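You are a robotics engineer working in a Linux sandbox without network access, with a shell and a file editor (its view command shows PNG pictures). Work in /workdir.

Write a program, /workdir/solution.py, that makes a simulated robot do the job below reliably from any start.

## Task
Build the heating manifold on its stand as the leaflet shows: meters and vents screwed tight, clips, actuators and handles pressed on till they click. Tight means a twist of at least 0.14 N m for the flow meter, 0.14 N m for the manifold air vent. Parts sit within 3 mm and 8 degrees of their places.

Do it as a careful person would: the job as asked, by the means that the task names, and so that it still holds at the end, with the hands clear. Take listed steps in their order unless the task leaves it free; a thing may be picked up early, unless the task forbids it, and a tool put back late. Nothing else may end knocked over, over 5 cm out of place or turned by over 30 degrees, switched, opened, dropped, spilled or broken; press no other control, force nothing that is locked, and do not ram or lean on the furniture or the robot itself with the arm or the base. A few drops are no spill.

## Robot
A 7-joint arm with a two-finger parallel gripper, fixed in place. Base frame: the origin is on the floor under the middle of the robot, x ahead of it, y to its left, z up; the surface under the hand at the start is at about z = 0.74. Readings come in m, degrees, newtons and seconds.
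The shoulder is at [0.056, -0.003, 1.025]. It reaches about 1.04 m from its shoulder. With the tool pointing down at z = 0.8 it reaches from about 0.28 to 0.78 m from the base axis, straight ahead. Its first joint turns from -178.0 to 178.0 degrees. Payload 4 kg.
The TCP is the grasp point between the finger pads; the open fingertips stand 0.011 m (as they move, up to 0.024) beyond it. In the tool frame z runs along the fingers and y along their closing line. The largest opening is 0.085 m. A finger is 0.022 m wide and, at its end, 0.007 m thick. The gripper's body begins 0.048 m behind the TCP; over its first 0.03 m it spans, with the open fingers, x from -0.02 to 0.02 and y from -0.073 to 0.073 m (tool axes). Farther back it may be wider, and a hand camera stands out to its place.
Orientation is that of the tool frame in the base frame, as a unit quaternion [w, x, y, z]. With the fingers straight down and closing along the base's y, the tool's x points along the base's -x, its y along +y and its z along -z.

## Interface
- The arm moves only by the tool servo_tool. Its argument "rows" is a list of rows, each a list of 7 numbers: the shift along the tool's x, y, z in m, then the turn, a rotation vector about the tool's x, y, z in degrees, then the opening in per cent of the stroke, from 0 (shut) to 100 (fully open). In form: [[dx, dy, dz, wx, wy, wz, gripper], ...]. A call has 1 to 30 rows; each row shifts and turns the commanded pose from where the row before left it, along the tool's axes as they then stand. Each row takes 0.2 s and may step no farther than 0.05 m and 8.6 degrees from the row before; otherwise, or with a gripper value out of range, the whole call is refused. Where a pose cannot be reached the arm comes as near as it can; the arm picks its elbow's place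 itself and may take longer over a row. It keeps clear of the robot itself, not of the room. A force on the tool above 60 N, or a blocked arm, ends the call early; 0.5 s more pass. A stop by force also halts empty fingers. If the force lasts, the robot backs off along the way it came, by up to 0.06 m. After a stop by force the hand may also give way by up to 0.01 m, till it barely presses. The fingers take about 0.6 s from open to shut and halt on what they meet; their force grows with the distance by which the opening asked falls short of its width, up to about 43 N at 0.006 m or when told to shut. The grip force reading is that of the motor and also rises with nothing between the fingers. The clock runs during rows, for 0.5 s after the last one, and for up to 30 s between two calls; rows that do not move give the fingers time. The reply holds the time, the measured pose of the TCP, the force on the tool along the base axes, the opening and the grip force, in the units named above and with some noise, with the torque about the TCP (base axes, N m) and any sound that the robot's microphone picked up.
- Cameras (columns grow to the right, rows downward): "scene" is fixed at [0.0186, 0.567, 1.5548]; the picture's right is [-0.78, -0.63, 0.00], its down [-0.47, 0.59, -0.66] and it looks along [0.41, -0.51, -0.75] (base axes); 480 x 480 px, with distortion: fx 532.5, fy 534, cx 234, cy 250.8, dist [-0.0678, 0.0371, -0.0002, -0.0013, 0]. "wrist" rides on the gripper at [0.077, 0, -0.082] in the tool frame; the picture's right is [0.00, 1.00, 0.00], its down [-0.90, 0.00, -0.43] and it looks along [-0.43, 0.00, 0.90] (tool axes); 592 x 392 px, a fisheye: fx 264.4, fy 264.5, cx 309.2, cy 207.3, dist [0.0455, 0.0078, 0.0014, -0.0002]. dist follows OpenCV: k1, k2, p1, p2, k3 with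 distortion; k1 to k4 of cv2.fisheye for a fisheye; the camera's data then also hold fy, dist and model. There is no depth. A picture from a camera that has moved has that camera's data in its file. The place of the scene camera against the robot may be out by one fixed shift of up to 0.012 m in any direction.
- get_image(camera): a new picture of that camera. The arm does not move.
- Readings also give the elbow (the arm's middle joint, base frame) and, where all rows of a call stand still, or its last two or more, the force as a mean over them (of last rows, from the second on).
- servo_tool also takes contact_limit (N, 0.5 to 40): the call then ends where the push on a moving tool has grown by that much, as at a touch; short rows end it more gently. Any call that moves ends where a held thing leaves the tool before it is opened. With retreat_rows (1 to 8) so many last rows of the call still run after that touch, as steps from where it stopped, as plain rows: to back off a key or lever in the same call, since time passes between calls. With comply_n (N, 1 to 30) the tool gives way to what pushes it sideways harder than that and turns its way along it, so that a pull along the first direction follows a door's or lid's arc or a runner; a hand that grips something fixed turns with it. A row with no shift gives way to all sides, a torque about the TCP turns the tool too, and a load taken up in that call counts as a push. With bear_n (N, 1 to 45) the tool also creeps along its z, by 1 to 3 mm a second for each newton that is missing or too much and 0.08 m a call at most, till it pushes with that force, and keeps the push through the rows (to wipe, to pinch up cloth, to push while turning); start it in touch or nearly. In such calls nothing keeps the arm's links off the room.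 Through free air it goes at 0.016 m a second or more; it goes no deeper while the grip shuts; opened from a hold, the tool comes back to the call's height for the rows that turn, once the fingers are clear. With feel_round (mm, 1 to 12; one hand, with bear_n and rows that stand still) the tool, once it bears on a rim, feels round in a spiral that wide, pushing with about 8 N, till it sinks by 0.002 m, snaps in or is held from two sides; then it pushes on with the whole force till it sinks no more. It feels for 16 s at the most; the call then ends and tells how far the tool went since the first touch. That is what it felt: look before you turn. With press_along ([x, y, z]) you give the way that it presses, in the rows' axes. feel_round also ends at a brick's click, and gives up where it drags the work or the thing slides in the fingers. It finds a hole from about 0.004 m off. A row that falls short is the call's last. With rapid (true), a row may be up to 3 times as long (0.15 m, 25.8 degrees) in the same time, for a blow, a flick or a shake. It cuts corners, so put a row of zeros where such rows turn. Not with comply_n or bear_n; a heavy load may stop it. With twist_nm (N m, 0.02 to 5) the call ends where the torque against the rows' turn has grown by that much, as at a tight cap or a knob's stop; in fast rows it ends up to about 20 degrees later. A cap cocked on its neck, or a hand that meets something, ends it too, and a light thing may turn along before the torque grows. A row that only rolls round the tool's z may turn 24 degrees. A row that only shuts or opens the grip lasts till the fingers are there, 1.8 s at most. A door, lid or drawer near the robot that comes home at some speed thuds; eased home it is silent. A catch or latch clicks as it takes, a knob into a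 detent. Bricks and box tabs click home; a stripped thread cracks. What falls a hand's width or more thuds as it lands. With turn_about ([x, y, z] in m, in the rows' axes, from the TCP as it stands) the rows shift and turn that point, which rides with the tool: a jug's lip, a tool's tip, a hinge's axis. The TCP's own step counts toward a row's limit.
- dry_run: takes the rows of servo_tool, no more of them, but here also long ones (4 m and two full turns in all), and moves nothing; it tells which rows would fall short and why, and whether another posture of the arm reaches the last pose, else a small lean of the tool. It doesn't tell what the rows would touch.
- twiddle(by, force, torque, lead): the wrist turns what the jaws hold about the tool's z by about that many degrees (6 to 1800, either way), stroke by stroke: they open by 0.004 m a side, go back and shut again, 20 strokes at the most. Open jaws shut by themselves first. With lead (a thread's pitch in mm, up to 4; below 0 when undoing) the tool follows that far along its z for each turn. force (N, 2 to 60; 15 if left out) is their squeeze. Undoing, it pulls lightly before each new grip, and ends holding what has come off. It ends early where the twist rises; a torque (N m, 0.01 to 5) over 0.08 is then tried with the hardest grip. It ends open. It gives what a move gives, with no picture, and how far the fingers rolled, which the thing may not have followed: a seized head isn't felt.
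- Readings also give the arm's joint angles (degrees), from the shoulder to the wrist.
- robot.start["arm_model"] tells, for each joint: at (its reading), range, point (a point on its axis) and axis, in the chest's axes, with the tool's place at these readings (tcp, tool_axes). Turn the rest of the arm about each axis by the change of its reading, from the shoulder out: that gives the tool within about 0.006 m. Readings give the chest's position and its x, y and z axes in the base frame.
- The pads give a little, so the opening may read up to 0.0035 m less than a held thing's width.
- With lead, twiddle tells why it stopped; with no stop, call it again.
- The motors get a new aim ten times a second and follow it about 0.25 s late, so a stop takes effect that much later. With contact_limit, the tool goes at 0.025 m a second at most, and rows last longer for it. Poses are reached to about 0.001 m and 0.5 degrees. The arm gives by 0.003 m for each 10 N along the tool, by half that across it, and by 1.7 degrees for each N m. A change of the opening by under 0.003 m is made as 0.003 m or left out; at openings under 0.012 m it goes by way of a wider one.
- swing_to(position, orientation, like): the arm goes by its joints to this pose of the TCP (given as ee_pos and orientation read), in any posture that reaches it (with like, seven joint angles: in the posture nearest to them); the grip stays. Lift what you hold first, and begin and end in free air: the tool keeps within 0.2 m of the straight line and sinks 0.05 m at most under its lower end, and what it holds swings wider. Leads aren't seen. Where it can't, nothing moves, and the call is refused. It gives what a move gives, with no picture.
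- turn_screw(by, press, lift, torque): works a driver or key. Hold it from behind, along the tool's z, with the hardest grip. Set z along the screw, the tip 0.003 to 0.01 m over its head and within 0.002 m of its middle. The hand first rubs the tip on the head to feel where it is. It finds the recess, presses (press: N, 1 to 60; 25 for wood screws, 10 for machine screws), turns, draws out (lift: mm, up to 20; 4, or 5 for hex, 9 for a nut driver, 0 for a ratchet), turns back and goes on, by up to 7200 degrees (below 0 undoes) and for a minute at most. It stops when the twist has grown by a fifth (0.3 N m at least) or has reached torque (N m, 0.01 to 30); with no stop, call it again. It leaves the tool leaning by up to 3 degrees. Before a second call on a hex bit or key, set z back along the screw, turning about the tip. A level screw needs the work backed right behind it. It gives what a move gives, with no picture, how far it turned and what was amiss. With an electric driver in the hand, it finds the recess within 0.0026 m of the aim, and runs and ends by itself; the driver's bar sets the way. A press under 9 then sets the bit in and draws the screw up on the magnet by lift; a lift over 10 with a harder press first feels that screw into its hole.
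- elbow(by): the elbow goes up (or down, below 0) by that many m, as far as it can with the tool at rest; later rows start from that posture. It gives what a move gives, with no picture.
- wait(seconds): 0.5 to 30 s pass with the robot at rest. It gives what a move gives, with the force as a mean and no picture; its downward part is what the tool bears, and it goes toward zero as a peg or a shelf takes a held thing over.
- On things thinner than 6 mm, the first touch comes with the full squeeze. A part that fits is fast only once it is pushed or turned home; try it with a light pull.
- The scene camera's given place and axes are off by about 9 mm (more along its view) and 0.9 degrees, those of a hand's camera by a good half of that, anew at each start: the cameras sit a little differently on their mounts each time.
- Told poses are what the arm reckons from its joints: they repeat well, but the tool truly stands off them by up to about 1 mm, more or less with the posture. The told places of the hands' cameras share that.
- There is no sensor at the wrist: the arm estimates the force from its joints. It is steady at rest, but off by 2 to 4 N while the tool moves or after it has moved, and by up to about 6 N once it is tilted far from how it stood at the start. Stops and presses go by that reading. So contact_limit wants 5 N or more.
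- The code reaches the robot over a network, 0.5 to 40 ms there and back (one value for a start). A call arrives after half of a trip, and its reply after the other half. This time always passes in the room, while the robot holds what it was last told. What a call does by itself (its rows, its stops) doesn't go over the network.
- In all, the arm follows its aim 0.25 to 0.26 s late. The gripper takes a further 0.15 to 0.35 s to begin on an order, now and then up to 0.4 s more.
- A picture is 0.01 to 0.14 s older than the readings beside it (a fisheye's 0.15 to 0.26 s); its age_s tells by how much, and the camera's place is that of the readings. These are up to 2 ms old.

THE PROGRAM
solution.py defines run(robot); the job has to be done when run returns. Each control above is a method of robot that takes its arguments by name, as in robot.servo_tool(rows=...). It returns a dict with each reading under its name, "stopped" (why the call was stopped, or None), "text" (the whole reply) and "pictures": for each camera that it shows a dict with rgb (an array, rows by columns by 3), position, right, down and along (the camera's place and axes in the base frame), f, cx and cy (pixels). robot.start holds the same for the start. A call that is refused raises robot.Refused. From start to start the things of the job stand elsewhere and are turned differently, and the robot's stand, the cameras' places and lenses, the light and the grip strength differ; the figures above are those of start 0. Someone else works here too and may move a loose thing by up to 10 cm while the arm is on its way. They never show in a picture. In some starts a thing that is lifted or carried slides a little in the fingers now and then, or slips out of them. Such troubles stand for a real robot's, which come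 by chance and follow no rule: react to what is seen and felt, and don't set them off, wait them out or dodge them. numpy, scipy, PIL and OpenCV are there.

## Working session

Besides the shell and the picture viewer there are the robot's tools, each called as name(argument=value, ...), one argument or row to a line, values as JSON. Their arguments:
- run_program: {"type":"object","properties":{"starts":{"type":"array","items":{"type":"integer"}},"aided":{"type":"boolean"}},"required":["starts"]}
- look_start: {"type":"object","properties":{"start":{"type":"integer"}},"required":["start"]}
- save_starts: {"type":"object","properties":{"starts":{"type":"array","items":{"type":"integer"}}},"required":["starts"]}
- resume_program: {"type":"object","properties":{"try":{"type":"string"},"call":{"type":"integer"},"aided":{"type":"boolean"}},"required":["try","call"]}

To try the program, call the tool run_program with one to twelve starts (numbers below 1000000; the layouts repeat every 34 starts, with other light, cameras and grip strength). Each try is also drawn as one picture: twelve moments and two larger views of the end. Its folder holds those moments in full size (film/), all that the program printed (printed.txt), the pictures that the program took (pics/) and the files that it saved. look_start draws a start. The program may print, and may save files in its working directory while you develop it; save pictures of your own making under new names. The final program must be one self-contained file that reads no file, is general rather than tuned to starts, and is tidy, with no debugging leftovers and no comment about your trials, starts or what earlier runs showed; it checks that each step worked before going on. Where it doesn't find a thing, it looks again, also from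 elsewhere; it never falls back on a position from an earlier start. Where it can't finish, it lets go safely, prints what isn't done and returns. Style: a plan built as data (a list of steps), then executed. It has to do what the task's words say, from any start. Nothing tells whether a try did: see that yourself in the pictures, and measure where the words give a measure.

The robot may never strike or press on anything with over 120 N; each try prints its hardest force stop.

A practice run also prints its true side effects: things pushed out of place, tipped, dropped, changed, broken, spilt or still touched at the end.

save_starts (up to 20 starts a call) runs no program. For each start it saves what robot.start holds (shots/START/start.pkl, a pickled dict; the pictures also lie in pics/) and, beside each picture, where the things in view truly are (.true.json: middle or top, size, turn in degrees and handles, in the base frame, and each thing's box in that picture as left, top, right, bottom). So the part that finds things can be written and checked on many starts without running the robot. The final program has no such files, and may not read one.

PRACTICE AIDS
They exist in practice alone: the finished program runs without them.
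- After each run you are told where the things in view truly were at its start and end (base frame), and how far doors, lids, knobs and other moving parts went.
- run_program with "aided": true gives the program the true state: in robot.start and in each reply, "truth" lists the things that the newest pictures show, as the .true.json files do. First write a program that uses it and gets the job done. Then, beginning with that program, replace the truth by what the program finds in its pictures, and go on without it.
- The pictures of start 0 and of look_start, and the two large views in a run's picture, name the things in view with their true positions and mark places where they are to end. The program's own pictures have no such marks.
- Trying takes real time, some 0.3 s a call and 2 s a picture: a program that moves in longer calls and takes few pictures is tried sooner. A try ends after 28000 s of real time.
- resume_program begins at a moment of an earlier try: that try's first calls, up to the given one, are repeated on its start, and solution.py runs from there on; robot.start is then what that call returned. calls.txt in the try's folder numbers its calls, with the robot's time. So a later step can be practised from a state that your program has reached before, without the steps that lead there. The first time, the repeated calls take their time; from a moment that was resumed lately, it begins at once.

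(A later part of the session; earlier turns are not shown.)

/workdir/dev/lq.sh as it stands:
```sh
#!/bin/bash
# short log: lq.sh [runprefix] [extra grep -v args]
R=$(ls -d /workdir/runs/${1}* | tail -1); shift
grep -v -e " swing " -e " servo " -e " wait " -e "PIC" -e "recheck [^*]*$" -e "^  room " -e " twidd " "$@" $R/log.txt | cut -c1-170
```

```bash
cd /workdir && dev/lq.sh "" -e FIND
```

```text
STAND [1.23]
CALIB 0.57 [-2.9  3.   5.6] [524.2 -49.2 740. ] -89.82 wall 47 cpu 3
LEAF [(1.39, array([  0., 219.]))] wall 85 cpu 9
  recheck red handle * 1.34 2.21 [ 0.3 -0.3 -0. ]
ASIDE red handle [ 405. -251.  748.] [ 494. -324.  748.]
  hover red handle 1.1 1.0 [0.6 0.6 0. ] 0.0
  inhand red handle 179 0.78 [-0.7  0.   0.9] 2.4 w 0.0499
  set red handle [ 0.3  0.  -0.1] [-2.8 -0.4  5. ] 
  recheck return bar * 2.01 2.11 [ 0.8  0.8 -0.4]
MOVE return bar True cost 0.4 lean 0 0 w 0.032 [ 335. -237.  783.] [479. -49. 807.]
  hover return bar 2.05 0.75 [ 0.3 -0.3  0. ] 0.1
  inhand return bar 1070 0.7 [0. 0. 0.] 0.1 w 0.032
  refit stand 0.5 [0.  0.1 0. ] -0.29
  set return bar [ 0.4  0.3 -0.5] [-0.2 -1.5 -3.3] 
  onseat return bar 1.43 0.77 [ 0.7 -0.   0.3]
DONE return bar 0 resume 154 wall 264 cpu 62
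  recheck flow bar * 1.12 1.73 [-0.5 -0.2 -0.7]
MOVE flow bar True cost 0.8 lean 0 0 w 0.032 [334. 142. 784.] [569. -49. 862.]
  hover flow bar 1.17 0.65 [ 0.2  0.7 -0. ] 0.1
  inhand flow bar 924 0.64 [ 0. -0. -0.] -0.0 w 0.032
  refit stand 0.41 [ 0.1 -0.2  0. ] -0.07
  set flow bar [0.4 0.7 0.6] [-2.1  1.2 -3.6] 
  onseat flow bar 0.86 0.68 [0.5 0.8 0.3]
DONE flow bar 1 resume 194 wall 313 cpu 68
CALIB 0.4 [-2.6  3.   6.5] [(array([-0.2, -0.1,  0. ]), 0.2), (array([-0.4,  0.3, -0. ]), -0.23), (array([-0.4,  0.3,  0. ]), 0.08)] wall 343 cpu 70
  recheck saddle clip * 0.47 1.62 [ 0.3  0.2 -0. ]
MOVE saddle clip False cost 3.1 lean 39 50 w 0.051000000000000004 [ 259. -171.  748.] [ 364. -409.  740.]
  hover saddle clip 0.74 0.84 [ 0.4 -0.  -0. ] 0.2
REFUSED swing_to swing<travel<carry it found no way there; nothing moved [-77.5, 31.2, 2.5, 125.3, -36.2, 58.5, -19.8] [0.2493, -0.1824, 0.8595] {'position': [0.35, -0.41
  inhand saddle clip 273 0.77 [-0.2  0.   0.2] -0.1 w 0.0508
  set saddle clip [ 0.   0.2 -0.3] [ 0.9 -1.4  9.4] 
MOVE saddle clip True cost 3.2 lean 0 0 w 0.051000000000000004 [ 364. -409.  758.] [480.  39. 796.]
  hover saddle clip 0.45 0.83 [-0.5 -0.1 -0. ] 0.1
  inhand saddle clip 315 0.72 [ 0.2  0.  -0.3] -0.3 w 0.0508
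  refit return bar 0.51 [ 0.2 -0.2 -0. ] 0.07
  set saddle clip [-0.3 -0.2  1.6] [-1.5 -1.5  2. ] 
  press saddle clip [ 0.8  0.  -1.7] [-7.2 -1.9 26.9] heard: snap
  onseat saddle clip 0.66 0.81 [-0.4  0.1 -2.3]
DONE saddle clip 2 resume 284 wall 435 cpu 78
  recheck saddle clip * 0.6 1.47 [ 0.8  0.5 -1.7]
MOVE saddle clip False cost 2.5 lean 29 55 w 0.051000000000000004 [ 467. -421.  746.] [ 404. -409.  740.]
  hover saddle clip 0.47 0.83 [-0.5  0.  -0. ] 0.2
  inhand saddle clip 263 0.78 [-0.  0.  0.] 0.0 w 0.0513
  set saddle clip [0.4 0.3 0.7] [-0.9 -0.4  0. ] heard: snap
MOVE saddle clip True cost 3.2 lean 0 0 w 0.051000000000000004 [ 404. -409.  758.] [ 479. -137.  796.]
  hover saddle clip 0.68 0.83 [ 3.   2.8 -0. ] 1.5
  inhand saddle clip 385 0.63 [-0.2  0.   0.1] -0.2 w 0.0508
  refit return bar 0.57 [ 0.2  0.2 -0. ] -0.06
  set saddle clip [ 0.6 -0.5  1.6] [-1.2 -1.6 -0.7] 
  press saddle clip [ 0.3 -0.  -1.6] [-4.2  0.2 13.7] heard: snap
  onseat saddle clip 0.95 0.82 [ 0.1 -0.1 -0.1]
DONE saddle clip 3 resume 356 wall 510 cpu 82
  recheck saddle clip * 0.46 1.57 [ 0.  -0.6 -0. ]
MOVE saddle clip False cost 3.2 lean 34 55 w 0.051000000000000004 [551. 401. 748.] [564. 391. 740.]
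  hover saddle clip 0.5 0.84 [-0.   0.3 -0. ] 0.2
REFUSED swing_to swing<travel<carry it found no way there; nothing moved [23.5, 47.8, 0.0, 90.1, -55.3, 38.2, -73.9] [0.5507, 0.3869, 0.821] {'position': [0.549, 0.382, 0
  inhand saddle clip 128 0.54 [-0.5  0.  -0.8] 3.5 w 0.0508
  set saddle clip [ 1.4  0.6 -0.4] [-0.5 -1.6  7. ] heard: snap
MOVE saddle clip True cost 1.3 lean 0 0 w 0.051000000000000004 [564. 391. 758.] [570.  39. 851.]
  hover saddle clip 0.34 0.82 [ 0.7 -0.2 -0. ] 0.1
  inhand saddle clip 360 0.64 [-0.  0. -0.] 0.1 w 0.0508
  refit flow bar 0.59 [ 0.3 -0.1 -0. ] -0.08
  set saddle clip [-0.2 -0.1  1.5] [-1.3 -1.   1.6] 
  press saddle clip [ 0.5  0.4 -1.6] [-6.5 -2.8 20.5] heard: snap
  onseat saddle clip 0.66 0.81 [-0.5  0.2 -1.3]
DONE saddle clip 4 resume 440 wall 598 cpu 86
  recheck saddle clip * 1.77 1.47 [ 0.5  0.1 -0. ]
MOVE saddle clip False cost 2.7 lean 44 45 w 0.051000000000000004 [347. 359. 748.] [364. 351. 740.]
  hover saddle clip 0.42 0.6 [-0.9 -0.6  0. ] 0.1
  inhand saddle clip 229 0.6 [-0.3  0.  -0. ] -1.2 w 0.0513
  set saddle clip [-0.   0.4  0.2] [0.  1.5 0.2] heard: snap
MOVE saddle clip True cost 1.3 lean 0 0 w 0.051000000000000004 [364. 351. 758.] [ 570. -137.  851.]
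  hover saddle clip 0.82 0.83 [-0.5  0.5 -0. ] 0.2
  inhand saddle clip 274 0.66 [ 0.2  0.  -0.2] 0.1 w 0.0508
  refit flow bar 0.63 [ 0.4  0.2 -0. ] -0.04
  set saddle clip [-0.1 -0.2  1.7] [-2.   0.2  0.9] 
  press saddle clip [-0.3 -0.7 -1.6] [-9.4  2.7 27.2] heard: snap
  onseat saddle clip 0.51 0.82 [-0.3  0.1 -0.1]
DONE saddle clip 5 resume 521 wall 682 cpu 90
  recheck blue handle * 0.0 2.27 [-0.7 -0.2 -0. ]
  recheck blue handle * 1.29 2.2 [ 0.5 -0.1  0. ]
MOVE blue handle False cost 1.2 lean 5 5 w 0.05 [ 595. -479.  748.] [ 450. -400.  748.]
  hover blue handle 0.89 1.16 [0.2 0.3 0. ] 0.2
  inhand blue handle 257 0.64 [-0.8  0.   0.9] -0.3 w 0.0499
  set blue handle [ 0.4 -0.5  0. ] [-2.2  0.   1.1] heard: snap
MOVE blue handle False cost 2.4 lean 49 40 w 0.05 [ 444. -409.  748.] [ 404. -409.  740.]
  hover blue handle 1.09 1.05 [ 0.2 -0.4  0. ] 0.6
  inhand blue handle 249 0.58 [ 0.3  0.  -0.4] 2.1 w 0.0499
  set blue handle [ 0.5  0.1 -0. ] [-0.3 -0.1  3.7] heard: snap
MOVE blue handle True cost 0.4 lean 0 0 w 0.05 [ 404. -409.  750.] [481.  83. 830.]
  hover blue handle 1.13 1.04 [ 0.6 -0.3 -0. ] 0.1
  inhand blue handle 259 0.65 [-1.2  0.   1.2] 0.2 w 0.0497
  refit return bar 0.39 [-0.6  0.1  0. ] -0.04
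  set blue handle [-0.6  0.2  0.3] [ 0.6 -1.8  2. ] 
  press blue handle [ 0.5 -0.  -0.7] [-7.5 -2.9 26.3] heard: snap
  onseat blue handle 0.56 1.01 [-0.2 -0.1 -0.9]
DONE blue handle 6 resume 667 wall 840 cpu 102
  recheck red handle * 1.34 2.2 [-0.1 -0.5  0. ]
MOVE red handle False cost 2.6 lean 49 40 w 0.05 [ 484. -329.  748.] [ 484. -329.  740.]
  hover red handle 1.18 1.06 [0.4 0.5 0. ] 0.2
  inhand red handle 231 0.6 [-1.4  0.   2.1] -1.4 w 0.0499
  set red handle [ 0.2 -0.6 -0.2] [-1.  -3.8  4. ] heard: snap
MOVE red handle True cost 0.4 lean 0 0 w 0.05 [ 484. -329.  750.] [571.  83. 885.]
  hover red handle 0.13 1.05 [ 1.3  1.6 -0. ] 0.1
  inhand red handle 64 0.49 [ 0.1  0.  -0.2] 0.1 w 0.0497
  refit flow bar 0.48 [-0.5 -0.   0. ] 0.04
  set red handle [ 0.5 -0.4  8.6] [ 0.1 -1.2  2.1] 
  inhand red handle 64 0.48 [ 0.   0.  -0.1] -0.0 w 0.0497
  refit flow bar 0.47 [-0.3  0.2  0. ] 0.0
  set red handle [0.1 0.3 8.4] [-1.  -1.   1.7] 
  felt 0.8
  press red handle [-0.4  0.3 -1.2] [-4.3 -0.8 20.6] heard: snap
  onseat red handle 0.72 1.0 [ 0.  -0.7 -0.7]
DONE red handle 7 resume 750 wall 939 cpu 105
  recheck flow meter * 2.28 2.01 [ 0.3 -0.1 -0. ]
MOVE flow meter False cost 3.1 lean 15 15 w 0.014400000000000001 [675.  62. 751.] [ 512. -305.  755.]
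  hover flow meter 1.88 1.06 [0.2 0.  0. ] 0.2
  inhand flow meter 319 0.68 [-0.3 -0.   0.3] -0.1 w 0.014
  set flow meter [-0.4 -0.4  0.1] [-1.4 -0.1  1.6] heard: snap
MOVE flow meter True cost 4.1 lean 41 55 w 0.014400000000000001 [ 484. -289.  751.] [570.   1. 878.]
  hover flow meter 1.63 0.98 [-0.3  0.3 -0. ] 0.1
  inhand flow meter 259 0.55 [0.1 0.  0.6] -2.0 w 0.014
  refit flow bar 0.4 [ 0.5 -0.9  0. ] -0.34
  set flow meter [-0.1  0.5  4.6] [-0.5  0.5  0.3] 
  hover flow meter 0.65 0.87 [-0.5 -0.4 -0. ] 0.0
  screw flow meter 0 the twist at the wrist rose to the torque asked for -4.0 
  onseat flow meter 0.49 0.87 [-0.7  0.7  1.2]
DONE flow meter 8 resume 832 wall 1105 cpu 111
  recheck flow meter * 1.67 2.11 [ 0.4 -0.1 -0. ]
MOVE flow meter False cost 1.7 lean 13 13 w 0.014400000000000001 [659. 130. 751.] [ 512. -273.  755.]
  hover flow meter 0.86 1.08 [ 0.2 -0.4 -0. ] 0.1
  inhand flow meter 223 0.65 [-0.   0.   0.1] 0.0 w 0.014
  set flow meter [-0.3 -0.1  0.2] [-1.  -1.4  1.3] 
MOVE flow meter True cost 2.4 lean 46 49 w 0.014400000000000001 [ 484. -289.  751.] [570. -50. 878.]
  hover flow meter 1.69 1.0 [ 0.3  1.1 -0. ] 0.1
  inhand flow meter 160 0.44 [ 0.1  0.  -0.1] 0.3 w 0.014
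  refit flow bar 0.4 [-0.6  1.2  0. ] 0.78
  set flow meter [0.  0.1 6.5] [ 0.1 -3.8  4.1] 
  hover flow meter 0.42 0.91 [-0.1 -1.1 -0. ] 0.0
  screw flow meter 0 the twist at the wrist rose to the torque asked for -4.0 
  onseat flow meter 0.34 0.85 [ 0.1 -0.4  0.9]
DONE flow meter 9 resume 919 wall 1267 cpu 115
  recheck flow meter * 1.32 2.02 [0.2 0.1 0. ]
MOVE flow meter True cost 4.1 lean 41 54 w 0.014400000000000001 [489. 149. 751.] [570. -98. 878.]
  hover flow meter 1.19 1.0 [ 0.2 -0.1 -0. ] 0.2
  inhand flow meter 316 0.53 [ 0.4  0.  -0.4] 0.8 w 0.014
  refit flow bar 0.37 [-0.4 -0.6  0. ] 0.09
  set flow meter [0.4 0.4 4.8] [ 0.5 -2.9  6.8] 
  hover flow meter 0.4 0.88 [-0.1  0.3 -0. ] 0.0
  screw flow meter 0 the twist at the wrist rose to the torque asked for -4.4 
  onseat flow meter 0.51 0.87 [ 0.3  0.1 -1.1]
DONE flow meter 10 resume 975 wall 1411 cpu 118
  recheck lock ring * 1.44 1.98 [-0.4  0.2 -0. ]
MOVE lock ring True cost 3.2 lean 0 0 w 0.025 [534. 243. 747.] [569.   1. 902.]
  hover lock ring 1.19 1.06 [-0.  -0.2 -0. ] 0.0
  inhand lock ring 103 0.74 [-0.1  0.   0.3] 0.4 w 0.0244
  refit flow bar 0.37 [ 0.3 -0.7 -0. ] 0.05
  set lock ring [-0.4  0.3  0.3] [-1.  -0.2  8.2] 
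  onseat lock ring 0.9 0.8 [-0.8 -0.2 -0.7]
DONE lock ring 11 resume 1017 wall 1461 cpu 121
  recheck lock ring * 1.4 2.09 [0.3 0.7 0. ]
MOVE lock ring False cost 2.8 lean 25 25 w 0.025 [272.  42. 747.] [484. 191. 740.]
  hover lock ring 0.63 0.98 [-0.8  0.3  0. ] 0.0
  inhand lock ring 24 0.86 [ 0.1 -0.   0.2] 1.2 w 0.0232
  set lock ring [ 0.1 -0.2 -0.3] [-0.8 -1.9  1.6] 
MOVE lock ring True cost 2.4 lean 0 0 w 0.025 [484. 191. 747.] [569. -50. 902.]
  hover lock ring 0.99 1.04 [0.7 0.6 0. ] 0.0
  inhand lock ring 108 0.56 [-0.3 -0.   0.3] 0.4 w 0.0232
  refit flow bar 0.52 [ 0.1  0.7 -0. ] -0.27
  set lock ring [0.2 0.2 0.1] [-0.8 -1.6  8.1] 
  onseat lock ring 0.69 0.86 [0.2 0.2 0.2]
DONE lock ring 12 resume 1090 wall 1553 cpu 129
  recheck lock ring * 1.46 1.98 [-0.3 -0.1 -0. ]
MOVE lock ring True cost 3.2 lean 0 0 w 0.025 [394. 444. 747.] [570. -99. 902.]
  hover lock ring 1.18 1.05 [-0.2  0.1 -0. ] 0.0
  inhand lock ring 105 0.69 [ 0.1  0.  -0. ] -0.1 w 0.0248
  refit flow bar 0.24 [-0.   0.1 -0. ] -0.09
  set lock ring [ 0.2 -0.1  0.2] [ 0.3 -1.3  3. ] 
  onseat lock ring 0.7 0.87 [-0.1  0.1  0.7]
DONE lock ring 13 resume 1123 wall 1594 cpu 132
  recheck air vent * 1.11 2.01 [-0.2  0.8 -0. ]
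MOVE air vent True cost 1.9 lean 44 45 w 0.028399999999999998 [399. 244. 754.] [ 478. -176.  823.]
  hover air vent 0.95 1.03 [ 0.4  0.2 -0. ] 0.4
  inhand air vent 294 0.43 [ 0.9  0.  -1.9] 6.1 w 0.0288
  refit return bar 0.51 [0.5 0.4 0. ] 0.01
  set air vent [-0.3  0.4 11.6] [-0.7 -1.4  4.4] 
  inhand air vent 294 0.4 [-0.1  0.   0.2] -0.0 w 0.0288
  refit return bar 0.5 [-0.1 -0.4  0. ] 0.0
  set air vent [-0.4 -0.7 11.5] [-0.9 -3.7  3.7] 
  felt 4.5
  hover air vent 0.28 0.97 [ 1.  -1.1  0. ] 0.0
  screw air vent 0 the twist at the wrist rose to the torque asked for -4.1 
  onseat air vent 0.04 0.95 [ 0.  -0.6  2. ]
DONE air vent 14 resume 1195 wall 1749 cpu 137
  recheck air vent * 0.78 2.08 [-0.   0.1  0. ]
MOVE air vent True cost 3.5 lean 37 54 w 0.028399999999999998 [723. 215. 754.] [ 570. -177.  878.]
  hover air vent 0.89 0.94 [-0.6  0.5 -0. ] 0.3
  inhand air vent 348 0.5 [ 0.4 -0.  -0.3] 0.5 w 0.0288
  refit flow bar 0.33 [0.1 0.4 0. ] -0.11
  set air vent [-0.1 -0.2  4.1] [ 0.3 -1.6  4.5] 
  hover air vent 0.54 0.98 [-0.1  0.   0. ] 0.0
  screw air vent 0 the twist at the wrist rose to the torque asked for -3.0 
  onseat air vent 0.16 0.94 [ 0.8 -0.7  1.1]
DONE air vent 15 resume 1245 wall 1925 cpu 140
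  recheck actuator * 0.92 2.04 [ 0.3 -0.1  0. ]
MOVE actuator False cost 2.9 lean 46 45 w 0.04 [688.   2. 760.] [ 484. -289.  740.]
  hover actuator 0.76 0.92 [-0.5  0.1  0. ] 0.2
  inhand actuator 339 0.67 [ 0. -0. -0.] 0.1 w 0.0396
  set actuator [0.5 0.2 0.4] [ 0.1 -3.5  4.6] 
MOVE actuator True cost 0.3 lean 0 0 w 0.04 [ 484. -289.  765.] [480.   2. 826.]
  hover actuator 1.46 0.95 [ 0.3  0.3 -0. ] 0.0
  inhand actuator 476 0.78 [ 0.  0. -0.] -0.0 w 0.0396
  refit return bar 0.47 [-1.3 -0.2 -0. ] 0.33
  set actuator [ 0.2 -0.1  1.5] [-0.2 -2.4  0. ] 
  press actuator [ 0.8  0.  -1.8] [-9.6 -0.1 33.4] heard: snap
  onseat actuator 0.97 0.88 [ 1.  -0.2  0.6]
DONE actuator 16 resume 1323 wall 2036 cpu 146
  recheck actuator * 1.33 1.95 [ 0.3  0.3 -0. ]
MOVE actuator False cost 0.9 lean 14 14 w 0.05 [ 586. -246.  760.] [ 499. -289.  760.]
  hover actuator 1.2 0.86 [ 0.2 -0.3  0. ] 0.2
  inhand actuator 404 0.78 [-0.1  0.   0. ] 0.1 w 0.0499
  set actuator [-0.1 -0.3 -0.1] [ 0.5 -1.5  2.5] heard: snap
MOVE actuator False cost 3.0 lean 34 55 w 0.04 [ 524. -289.  760.] [ 524. -289.  740.]
  hover actuator 0.5 0.98 [-0.2 -3.4  0. ] 0.1
  inhand actuator 369 0.54 [0.3 0.  0.1] 0.9 w 0.0396
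  set actuator [ 0.5 -0.2  0.2] [ 0.2 -1.4  4.2] heard: snap
MOVE actuator True cost 0.8 lean 0 0 w 0.04 [ 524. -289.  765.] [478. -49. 826.]
  hover actuator 1.57 0.93 [0.6 0.2 0. ] 0.0
  inhand actuator 480 0.76 [-0.  0.  0.] -0.1 w 0.04
  refit return bar 0.44 [0.8 0.1 0. ] 0.07
  set actuator [0.3 0.1 1.3] [-1.1 -1.9  2.2] 
  press actuator [ 0.3 -0.4 -1.7] [-9.5 -0.8 33.2] heard: snap
  onseat actuator 1.46 0.88 [ 0.6 -0.3  0.8]
DONE actuator 17 resume 1419 wall 2163 cpu 153
  recheck actuator * 1.48 1.9 [ 0.2 -0.3 -0. ]
MOVE actuator False cost 0.6 lean 0 0 w 0.04 [ 620. -362.  760.] [ 499. -289.  760.]
  hover actuator 0.84 1.04 [ 0.2 -0.1 -0. ] 0.1
  inhand actuator 482 0.68 [-0.1  0.   0. ] -0.1 w 0.0396
  set actuator [ 0.9 -0.6  0.2] [-0.4 -1.2  2.8] heard: snap
MOVE actuator False cost 3.0 lean 34 55 w 0.04 [ 524. -289.  760.] [ 524. -289.  740.]
  hover actuator 0.5 0.98 [ 0.4 -2.9  0. ] 0.1
  inhand actuator 388 0.55 [0.2 0.  0.2] 0.9 w 0.0396
  set actuator [ 0.4 -0.9 -0.5] [-0.2 -1.9  4.4] heard: snap
MOVE actuator True cost 0.8 lean 0 0 w 0.04 [ 524. -289.  765.] [479. -99. 826.]
  hover actuator 1.56 0.9 [ 0.2 -0.8  0. ] 0.0
  inhand actuator 490 0.63 [-0.   0.   0.1] 0.0 w 0.04
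  refit return bar 0.37 [ 0.9 -0.1  0. ] 0.21
  set actuator [0.1 0.3 1.1] [-0.9 -1.2  1.3] 
  press actuator [ 1.1 -0.3 -1.5] [-6.2  0.5 26.8] heard: snap
  onseat actuator 1.83 0.87 [-0.4 -0.2  0.8]
DONE actuator 18 resume 1517 wall 2289 cpu 161
```

```bash
cd /workdir; ls; wc -l src/*
```

```text
dev
pics
runs
shots
solution.py
src
src_v1
start0
tmp
  212 src/a_geom.py
  147 src/b_parts.py
  196 src/c_vision.py
  304 src/d_arm.py
  148 src/e_plan.py
  266 src/f_find.py
  208 src/g_scene.py
  201 src/h_hand.py
  193 src/i_job.py
 1875 total
```

```bash
cd /workdir; cat src/a_geom.py src/b_parts.py
```

```text
import contextlib
import functools
import itertools
from dataclasses import dataclass

import cv2
import numpy as np
from scipy.spatial.transform import Rotation

MM = 0.001
X, Y, Z = np.eye(3)
BENCH = 0.74


# ---------------------------------------------------------------- poses

def unit(v):
    v = np.asarray(v, float)
    return v / (np.linalg.norm(v, axis=-1, keepdims=True) + 1e-12)


def pose(position=(0, 0, 0), axes=np.eye(3)):
    T = np.eye(4)
    T[:3, :3], T[:3, 3] = axes, position
    return T


def shift(x=0.0, y=0.0, z=0.0):
    return pose((x, y, z))


def at(x=0.0, y=0.0, z=0.0):
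    """A shift given in mm."""
    return shift(x * MM, y * MM, z * MM)


def turn(axis, degrees):
    return pose(axes=Rotation.from_rotvec(unit(axis) * np.radians(degrees)).as_matrix())


def inverse(T):
    return pose(-T[:3, :3].T @ T[:3, 3], T[:3, :3].T)


def apply(T, points):
    return np.asarray(points) @ T[:3, :3].T + T[:3, 3]


def nudged(T, twist, about):
    """T shifted by twist[:3] and turned by twist[3:] (radians) about a point."""
    R = Rotation.from_rotvec(twist[3:]).as_matrix()
    return pose(about + twist[:3] - R @ about, R) @ T


def angle(a, b):
    return float(np.degrees(np.arccos(np.clip(unit(a) @ unit(b), -1, 1))))


def heading(v):
    return float(np.degrees(np.arctan2(v[1], v[0])))


def wrap(degrees):
    return (degrees + 180) % 360 - 180


def ramp(x, low, high):
    return np.clip((x - low) / (high - low), 0, 1)


# ---------------------------------------------------------------- shapes

# How a material looks against the bench: two chroma values, (R-B)/sum and (R-G)/sum, and the log of its lightness;
# then the spread of its saturation, of its hue and of its lightness.
MATERIALS = {
    "bench": (0, 0, -0.06, 0.013, 0.005, 0.15),
    "steel": (0.02, 0.011, -0.22, 0.055, 0.009, 0.4),
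    "white": (0.005, 0.002, 0.48, 0.02, 0.005, 0.27),
    "paper": (0.02, 0.005, 0.55, 0.025, 0.006, 0.28),
    "grey": (0.001, 0.003, -0.15, 0.018, 0.005, 0.34),
    "shade": (0.008, 0.004, -0.4, 0.018, 0.005, 0.22),
    "black": (0.011, 0.006, -0.85, 0.018, 0.005, 0.4),
    "red": (0.3, 0.285, -0.36, 0.14, 0.012, 0.27),
    "blue": (-0.23, -0.06, -0.28, 0.1, 0.012, 0.25),
    "wood": (0.18, 0.083, -0.04, 0.034, 0.007, 0.28),
    "brass": (0.23, 0.076, -0.3, 0.09, 0.014, 0.42),
    "hole": (0.22, 0.09, -0.85, 0.1, 0.014, 0.5),
    "vague": (np.nan,) * 6,
}
MATERIAL_INDEX = {name: i for i, name in enumerate(MATERIALS)}
MATERIAL_LOOKS = np.array(list(MATERIALS.values()))
VAGUE = MATERIAL_INDEX["vague"]


class Solid:
    """A convex prism or frustum, given in mm: an outline swept from low to high along an axis."""

    def __init__(self, material, outline, low, high, axis="z", taper=1.0):
        outline = np.array(outline, float)
        n, middle = len(outline), outline.mean(0)
        ends = [np.c_[outline, np.full(n, low)], np.c_[middle + (outline - middle) * taper, np.full(n, high)]]
        self.material = MATERIAL_INDEX[material]
        self.corners = v = np.vstack(ends)[:, {"x": [2, 0, 1], "y": [0, 2, 1], "z": [0, 1, 2]}[axis]] * MM
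        i = np.arange(n)
        j = (i + 1) % n
        along = np.eye(3)["xyz".index(axis)]
        normals = unit(np.vstack([np.cross(v[j] - v[i], v[i + n] - v[i]), along, along]))
        anchors = v[np.r_[i, 0, n]]
        self.normals = normals * np.sign(((anchors - v.mean(0)) * normals).sum(1))[:, None]
        self.offsets = (self.normals * anchors).sum(1)
        self.edges = v[np.r_[np.c_[i, j], np.c_[i + n, j + n], np.c_[j, j + n]]]
        self.sides = self.normals[np.r_[np.c_[i, i * 0 + n], np.c_[i, i * 0 + n + 1], np.c_[i, j]]]
        self.centre = v.mean(0)
        self.radius = np.linalg.norm(v - self.centre, axis=1).max()


def box(material, x, y, z):
    """Each extent is (low, high), or one number for a half width about zero."""
    (x0, x1), (y0, y1), (z0, z1) = [(-e, e) if np.isscalar(e) else sorted(e) for e in (x, y, z)]
    return Solid(material, [(x0, y0), (x1, y0), (x1, y1), (x0, y1)], z0, z1)


def rod(material, diameter, low, high, at=(0, 0), axis="z", sides=24, spin=0, taper=1.0):
    """A cylinder, or with six sides a hexagon whose diameter is across the flats."""
    flat = np.cos(np.pi / sides)
    radius = diameter / 2 / (flat if sides == 6 else (1 + flat) / 2)
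    a = np.arange(sides) * 2 * np.pi / sides + np.radians(spin)
    return Solid(material, np.c_[np.cos(a), np.sin(a)] * radius + at, low, high, axis, taper)


class Shape:
    """A union of convex solids."""

    def __init__(self, solids):
        self.solids = solids
        self.corners = np.vstack([s.corners for s in solids])
        self.edges = np.vstack([s.edges for s in solids])
        self.sides = np.vstack([s.sides for s in solids])
        self.sharp = (self.sides[:, 0] * self.sides[:, 1]).sum(1) < 0.9
        self.centre = (self.corners.min(0) + self.corners.max(0)) / 2
        self.radius = np.linalg.norm(self.corners - self.centre, axis=1).max()

    def outside(self, points):
        """How far each point is outside the shape, at least."""
        return np.min([(points @ s.normals.T - s.offsets).max(-1) for s in self.solids], 0)

    @functools.lru_cache(None)
    def skin(self, spacing_mm):
        """Points all over the surface, the sharp edges among them."""
        spacing, found = spacing_mm * MM, []
        for s in self.solids:
            found += [np.linspace(a, b, int(np.linalg.norm(b - a) / spacing) + 2) for a, b in s.edges]
        for s in self.solids:
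            sides = [np.linspace(a, b, int((b - a) / spacing) + 2) for a, b in zip(s.corners.min(0), s.corners.max(0))]
            grid = np.stack(np.meshgrid(*sides), -1).reshape(-1, 3)
            height = grid @ s.normals.T - s.offsets
            near = (height.max(1) < 1e-6) & (height.max(1) > -spacing * 0.7)
            found.append(grid[near] - s.normals[height[near].argmax(1)] * height[near].max(1, keepdims=True))
        points = np.vstack(found)
        points = points[self.outside(points) > -0.5 * MM]
        return points[np.unique(np.floor(points / spacing * 1.4 + 0.01), axis=0, return_index=True)[1]]

    def facets(self):
        """Points spread evenly over the surface, with normals and materials; rare materials have longer normals."""
        rng, found = np.random.default_rng(0), []
        for way in unit(np.array([v for v in itertools.product((-1, 0, 1), repeat=3) if any(v)])):
            origin = self.centre + way * self.radius * 30
            across = np.linalg.svd(way[None])[2][1:]
            rays = unit(self.centre + rng.uniform(-1, 1, (600, 2)) @ across * self.radius - origin)
            depth, material, normal = self.cast(origin, rays)
            k = np.isfinite(depth) & (material != VAGUE)
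            found.append(np.c_[origin + rays[k] * depth[k, None], normal[k], material[k]])
        found = rng.permutation(np.vstack(found))[:6000]
        chosen, far = [], np.full(len(found), np.inf)
        for _ in range(int(150 + 1500 * self.radius)):
            chosen.append(found[far.argmax()])
            far = np.minimum(far, np.linalg.norm((found - chosen[-1])[:, :6] * np.repeat([1, 2 * MM], 3), axis=1))
        chosen = np.array(chosen, np.float32)
        material = chosen[:, 6].astype(int)
        weight = np.float32(np.maximum(np.bincount(material) / len(chosen), 0.06)[material, None] ** -0.5)
        return chosen[:, :3], chosen[:, 3:6] * weight * 4 / weight.sum(), material

    def ridges(self):
        """Points spread along the outer edges: places, directions, the normals on both sides, and sharpness."""
        length = np.linalg.norm(self.edges[:, 1] - self.edges[:, 0], axis=1)
        length *= np.concatenate([np.full(len(s.edges), s.material != VAGUE) for s in self.solids])
        marks = (np.arange(900) + 0.5) / 900 * length.sum()
        k = np.searchsorted(np.cumsum(length), marks)
        along = self.edges[k, 1] - self.edges[k, 0]
        points = self.edges[k, 1] - along * ((np.cumsum(length)[k] - marks) / length[k])[:, None]
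        outer = np.all([self.outside(points + (self.sides[k, i] - 0.3 * self.sides[k, 1 - i]) * 0.5 * MM) > 0 for i in (0, 1)], 0)
        keep = np.nonzero(outer)[0]
        keep = keep[::int(self.sharp[k[keep]].sum() / (120 + 1000 * self.radius)) + 1]
        return np.float32(points[keep]), np.float32(unit(along[keep])), np.float32(self.sides[k[keep]]), self.sharp[k[keep]]

    def cast(self, origin, rays):
        """Distance along each unit ray to the first solid (inf: none), its material and its normal there."""
        depth, material, normal = np.full(len(rays), np.inf), np.zeros(len(rays), int), np.zeros_like(rays)
        for s in self.solids:
            to = s.centre - origin
            k = np.nonzero(to @ to - np.maximum(rays @ to, 0) ** 2 < s.radius ** 2)[0]
            if len(k):
                slope = rays[k] @ s.normals.T + 1e-12
                t = (s.offsets - s.normals @ origin) / slope
                entries = np.where(slope < 0, t, 0)
                enter = entries.max(1)
                first = (enter < np.where(slope > 0, t, np.inf).min(1)) & (enter < depth[k])
                k = k[first]
                depth[k], material[k], normal[k] = enter[first], s.material, s.normals[entries[first].argmax(1)]
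        return depth, material, normal


# ---------------------------------------------------------------- the things of the job (mm, z up when fitted)

SADDLE_X, BAR_Y, BAR_Z = 88, {"red": 45, "blue": -45}, {"red": 122, "blue": 67}
PORTS_X, VENT_X, STEM_X, PORT_Z = (-50, 0, 50), 128, -132, 28


def stand_shape():
    solids = [box("wood", 124.4, 84.4, (0, 10))]
    for x in (-SADDLE_X, SADDLE_X):
        solids.append(box("steel", (x - 14.7, x + 14.7), 79.5, (10, 12)))
        for colour, y in BAR_Y.items():
            seat = BAR_Z[colour] - 16
            solids.append(box("steel", (x - 7.7, x + 7.7), (y - 26, y + 26), (10, seat)))
            solids.append(box(colour, (x - 7.9, x + 7.9), (y - 26.2, y + 26.2), (seat - 18.8, seat - 8.5)))
            solids += [box("vague", (x - 8, x + 8), (y + k * 15.5, y + k * 22), (seat, seat + 24)) for k in (1, -1)]
    return Shape(solids)


def bar_shape(colour):
    solids = [box("steel", (-100, 101), 15.6, 15.6), box(colour, 70, 15.8, (-6.3, 3.7)), box("brass", (101, 145), 14.2, 14.2),
              rod("brass", 31, -149, -112, axis="x"), rod("brass", 17.8, 0, 23, (STEM_X, 0)),
              box("brass", (STEM_X - 4, STEM_X + 4), 2.7, (23, 33))]
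    solids += [rod("brass", 32, x, x + 11, axis="x", sides=6, spin=30) for x in (-159, -111)]
    solids += [box(colour, (x - 1.2, x + 1.2), 19.6, (-18, 18.9)) for x in (-98, -78, 78, 98)]
    solids += [rod("vague", 20, -40, -15, (x, 0), sides=12) for x in PORTS_X]
    for x in PORTS_X + (VENT_X,):
        if colour == "red" or x == VENT_X:
            solids += [rod("brass", 24.3, 0, PORT_Z, (x, 0)), rod("hole", 12.5, 20, PORT_Z + 0.05, (x, 0))]
        else:
            solids += [rod("brass", 31.5, 0, 19.7, (x, 0)), rod("grey", 23.4, 0, PORT_Z, (x, 0))]
    return Shape(solids)


def cradle_shape():
    blocks = [box("wood", (k * 81.3, k * 95), 24.4, (0, 30.5)) for k in (1, -1)]
    lugs = [box("wood", (k * 81.3, k * 95), (j * 18, j * 24.4), (0, 38)) for k in (1, -1) for j in (1, -1)]
    return Shape([box("wood", 99, 24.4, (0, 5.5))] + blocks + lugs)


def holder_shape(holes):
    return Shape([box("wood", holes[-1] + 25.8, 14.1, (0, 16))] + [rod("hole", 13.7, 1, 16.05, (x, 0)) for x in holes])


def leaflet_shape():
    return Shape([Solid("paper", [(0, 0), (2, 0), (147, 267), (145, 267)], -210, 210, "x")])


def clip_shape():
    bridge = [(-25.5, 28.3), (25.5, 28.3), (25.5, 33), (22.5, 36), (-22.5, 36), (-25.5, 33)]
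    legs = [[(k * 25.5, 0), (k * 25.5, 28.3), (k * 21.5, 28.3), (k * 21.5, 5), (k * 24.5, 0)] for k in (1, -1)]
    pad = Solid("black", [(-6, 26), (6, 26), (8, 28.3), (-8, 28.3)], -21.5, 21.5, "x")
    return Shape([pad] + [Solid("black", side, -8, 8, "y") for side in [bridge] + legs])


def handle_shape(colour):
    wings = [[(k * 9, 3), (k * 14, 3), (k * 25, 12), (k * 25, 21), (k * 13, 21), (k * 9, 16)] for k in (1, -1)]
    return Shape([box(colour, 9, 7.6, (0, 16))] + [Solid(colour, wing, -3, 3, "y") for wing in wings])


def meter_shape():
    return Shape([rod("brass", 11.2, 0, 12), rod("brass", 23.8, 12, 24, sides=6), rod("white", 14.4, 24, 62),
                  rod("white", 14.4, 62, 64, taper=0.7), rod("red", 14.6, 40, 45)])


def ring_shape():
    return Shape([rod("red", 24.7, 0, 13.7), rod("vague", 17, -0.05, 13.75)])


def vent_shape():
    return Shape([rod("brass", 11.3, 0, 12), rod("brass", 22, 12, 18), rod("brass", 24.5, 18, 20, taper=1.16),
                  rod("brass", 28.4, 20, 49), rod("brass", 28.4, 49, 51.5, taper=0.82), rod("black", 9, 51.5, 58)])


def actuator_shape():
    return Shape([rod("grey", 40, 0, 11.5, sides=32), rod("white", 40.1, 11.5, 47, sides=32),
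                  rod("white", 40.1, 47, 50, sides=32, taper=0.85), rod("blue", 15, 49, 50.1), rod("vague", 25, -0.05, 1)])


UPRIGHT, LYING, UPSIDE_DOWN = np.eye(4), turn(X, 90), turn(X, 180)


@dataclass(eq=False)
class Kind:
    name: str
    shape: Shape
    colours: tuple = ()                 # the materials by which it catches the eye
    plain: float = 1                    # how plainly it shows in a clear picture
    count: int = 1
    spins: int = 1                      # in how many turns about its z it is the same
    rests: tuple = (UPRIGHT,)           # the ways in which it lies on a level top; it is put down in the first
    grips: tuple = ()                   # closing axis, grip point (mm) and width (mm), the surest first

    @property
    def stands(self):
        return self.rests[0] is UPRIGHT

    def resting(self, rest, place, yaw=0.0):
        """Its pose with its middle over a place on a level top."""
        corners = apply(rest, self.shape.corners)
        return pose(place) @ turn(Z, yaw) @ pose(-np.r_[apply(rest, self.shape.centre)[:2], corners[:, 2].min()]) @ rest


def across(width, heights, axis=X):
    return tuple((axis, (0, 0, z), width) for z in heights)


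BENCH_TOP = Shape([box("bench", 640, (-270, 415), 20)])
STAND = Kind("stand", stand_shape(), ("wood",), 0.5)
LEAFLET = Kind("leaflet", leaflet_shape(), ("paper",), 0.4)
LEAFLET_ROOM = Kind("leaflet", Shape([Solid("vague", [(-6, 0), (220, 0), (165, 275), (143, 275)], -215, 215, "x")]))
CRADLE = Kind("cradle", cradle_shape(), ("wood",), 0.4, 2, 2)
HOLDERS = [Kind("holder", holder_shape(holes), ("wood",), 2.4, 1, 2) for holes in ((-60, 0, 60), (-30, 30))]
BARS = {colour: Kind(name, bar_shape(colour), (colour, "brass"), plain,
                     grips=tuple((Y, (x - 12, 0, 2), 32) for x in (0, -8, 8, -16, 16, -26, 26)))
        for colour, name, plain in (("blue", "return bar", 0.45), ("red", "flow bar", 0.8))}
HANDLES = {colour: Kind(colour + " handle", handle_shape(colour), (colour,), 1.6, 1, 2, (UPRIGHT, LYING, UPSIDE_DOWN),
                        across(50, [16]) + across(15.5, [9], Y)) for colour in BARS}
CLIP = Kind("saddle clip", clip_shape(), ("black",), 1.0, 4, 2, (UPRIGHT, LYING, UPSIDE_DOWN, turn(Y, 90)),
            across(51, [27, 21]) + across(16, [31], Y) + across(10, [31], Z))
METER = Kind("flow meter", meter_shape(), ("brass", "white"), 0.65, 3, 24, (turn(X, 97), turn(X, 84), UPRIGHT),
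             across(14.4, [40, 46, 52]) + across(64, [32], Z))
RING = Kind("lock ring", ring_shape(), ("red",), 2.5, 3, 24, (UPRIGHT, LYING), across(25, [7]) + across(14, [7], Z))
VENT = Kind("air vent", vent_shape(), ("brass",), 1.1, 2, 24, (LYING, UPRIGHT),
            across(28.4, [36, 42, 30]) + across(58, [29], Z))
ACTUATOR = Kind("actuator", actuator_shape(), ("white",), 1.0, 3, 24, (UPRIGHT, LYING, UPSIDE_DOWN),
                across(40, [30, 37, 23]) + across(50, [25], Z))
FITTINGS = [HOLDERS[0], CRADLE, HOLDERS[1]]
SMALL_PARTS = [ACTUATOR, VENT, METER, *HANDLES.values(), RING, CLIP]


@dataclass(eq=False)
class Thing:
    kind: Kind
    T: np.ndarray
    sure: float = 1
    seen: float = 1
    loose: bool = True

    @property
    def body(self):
        return self.kind.shape, self.T

    @property
    def centre(self):
        return apply(self.T, self.kind.shape.centre)
```

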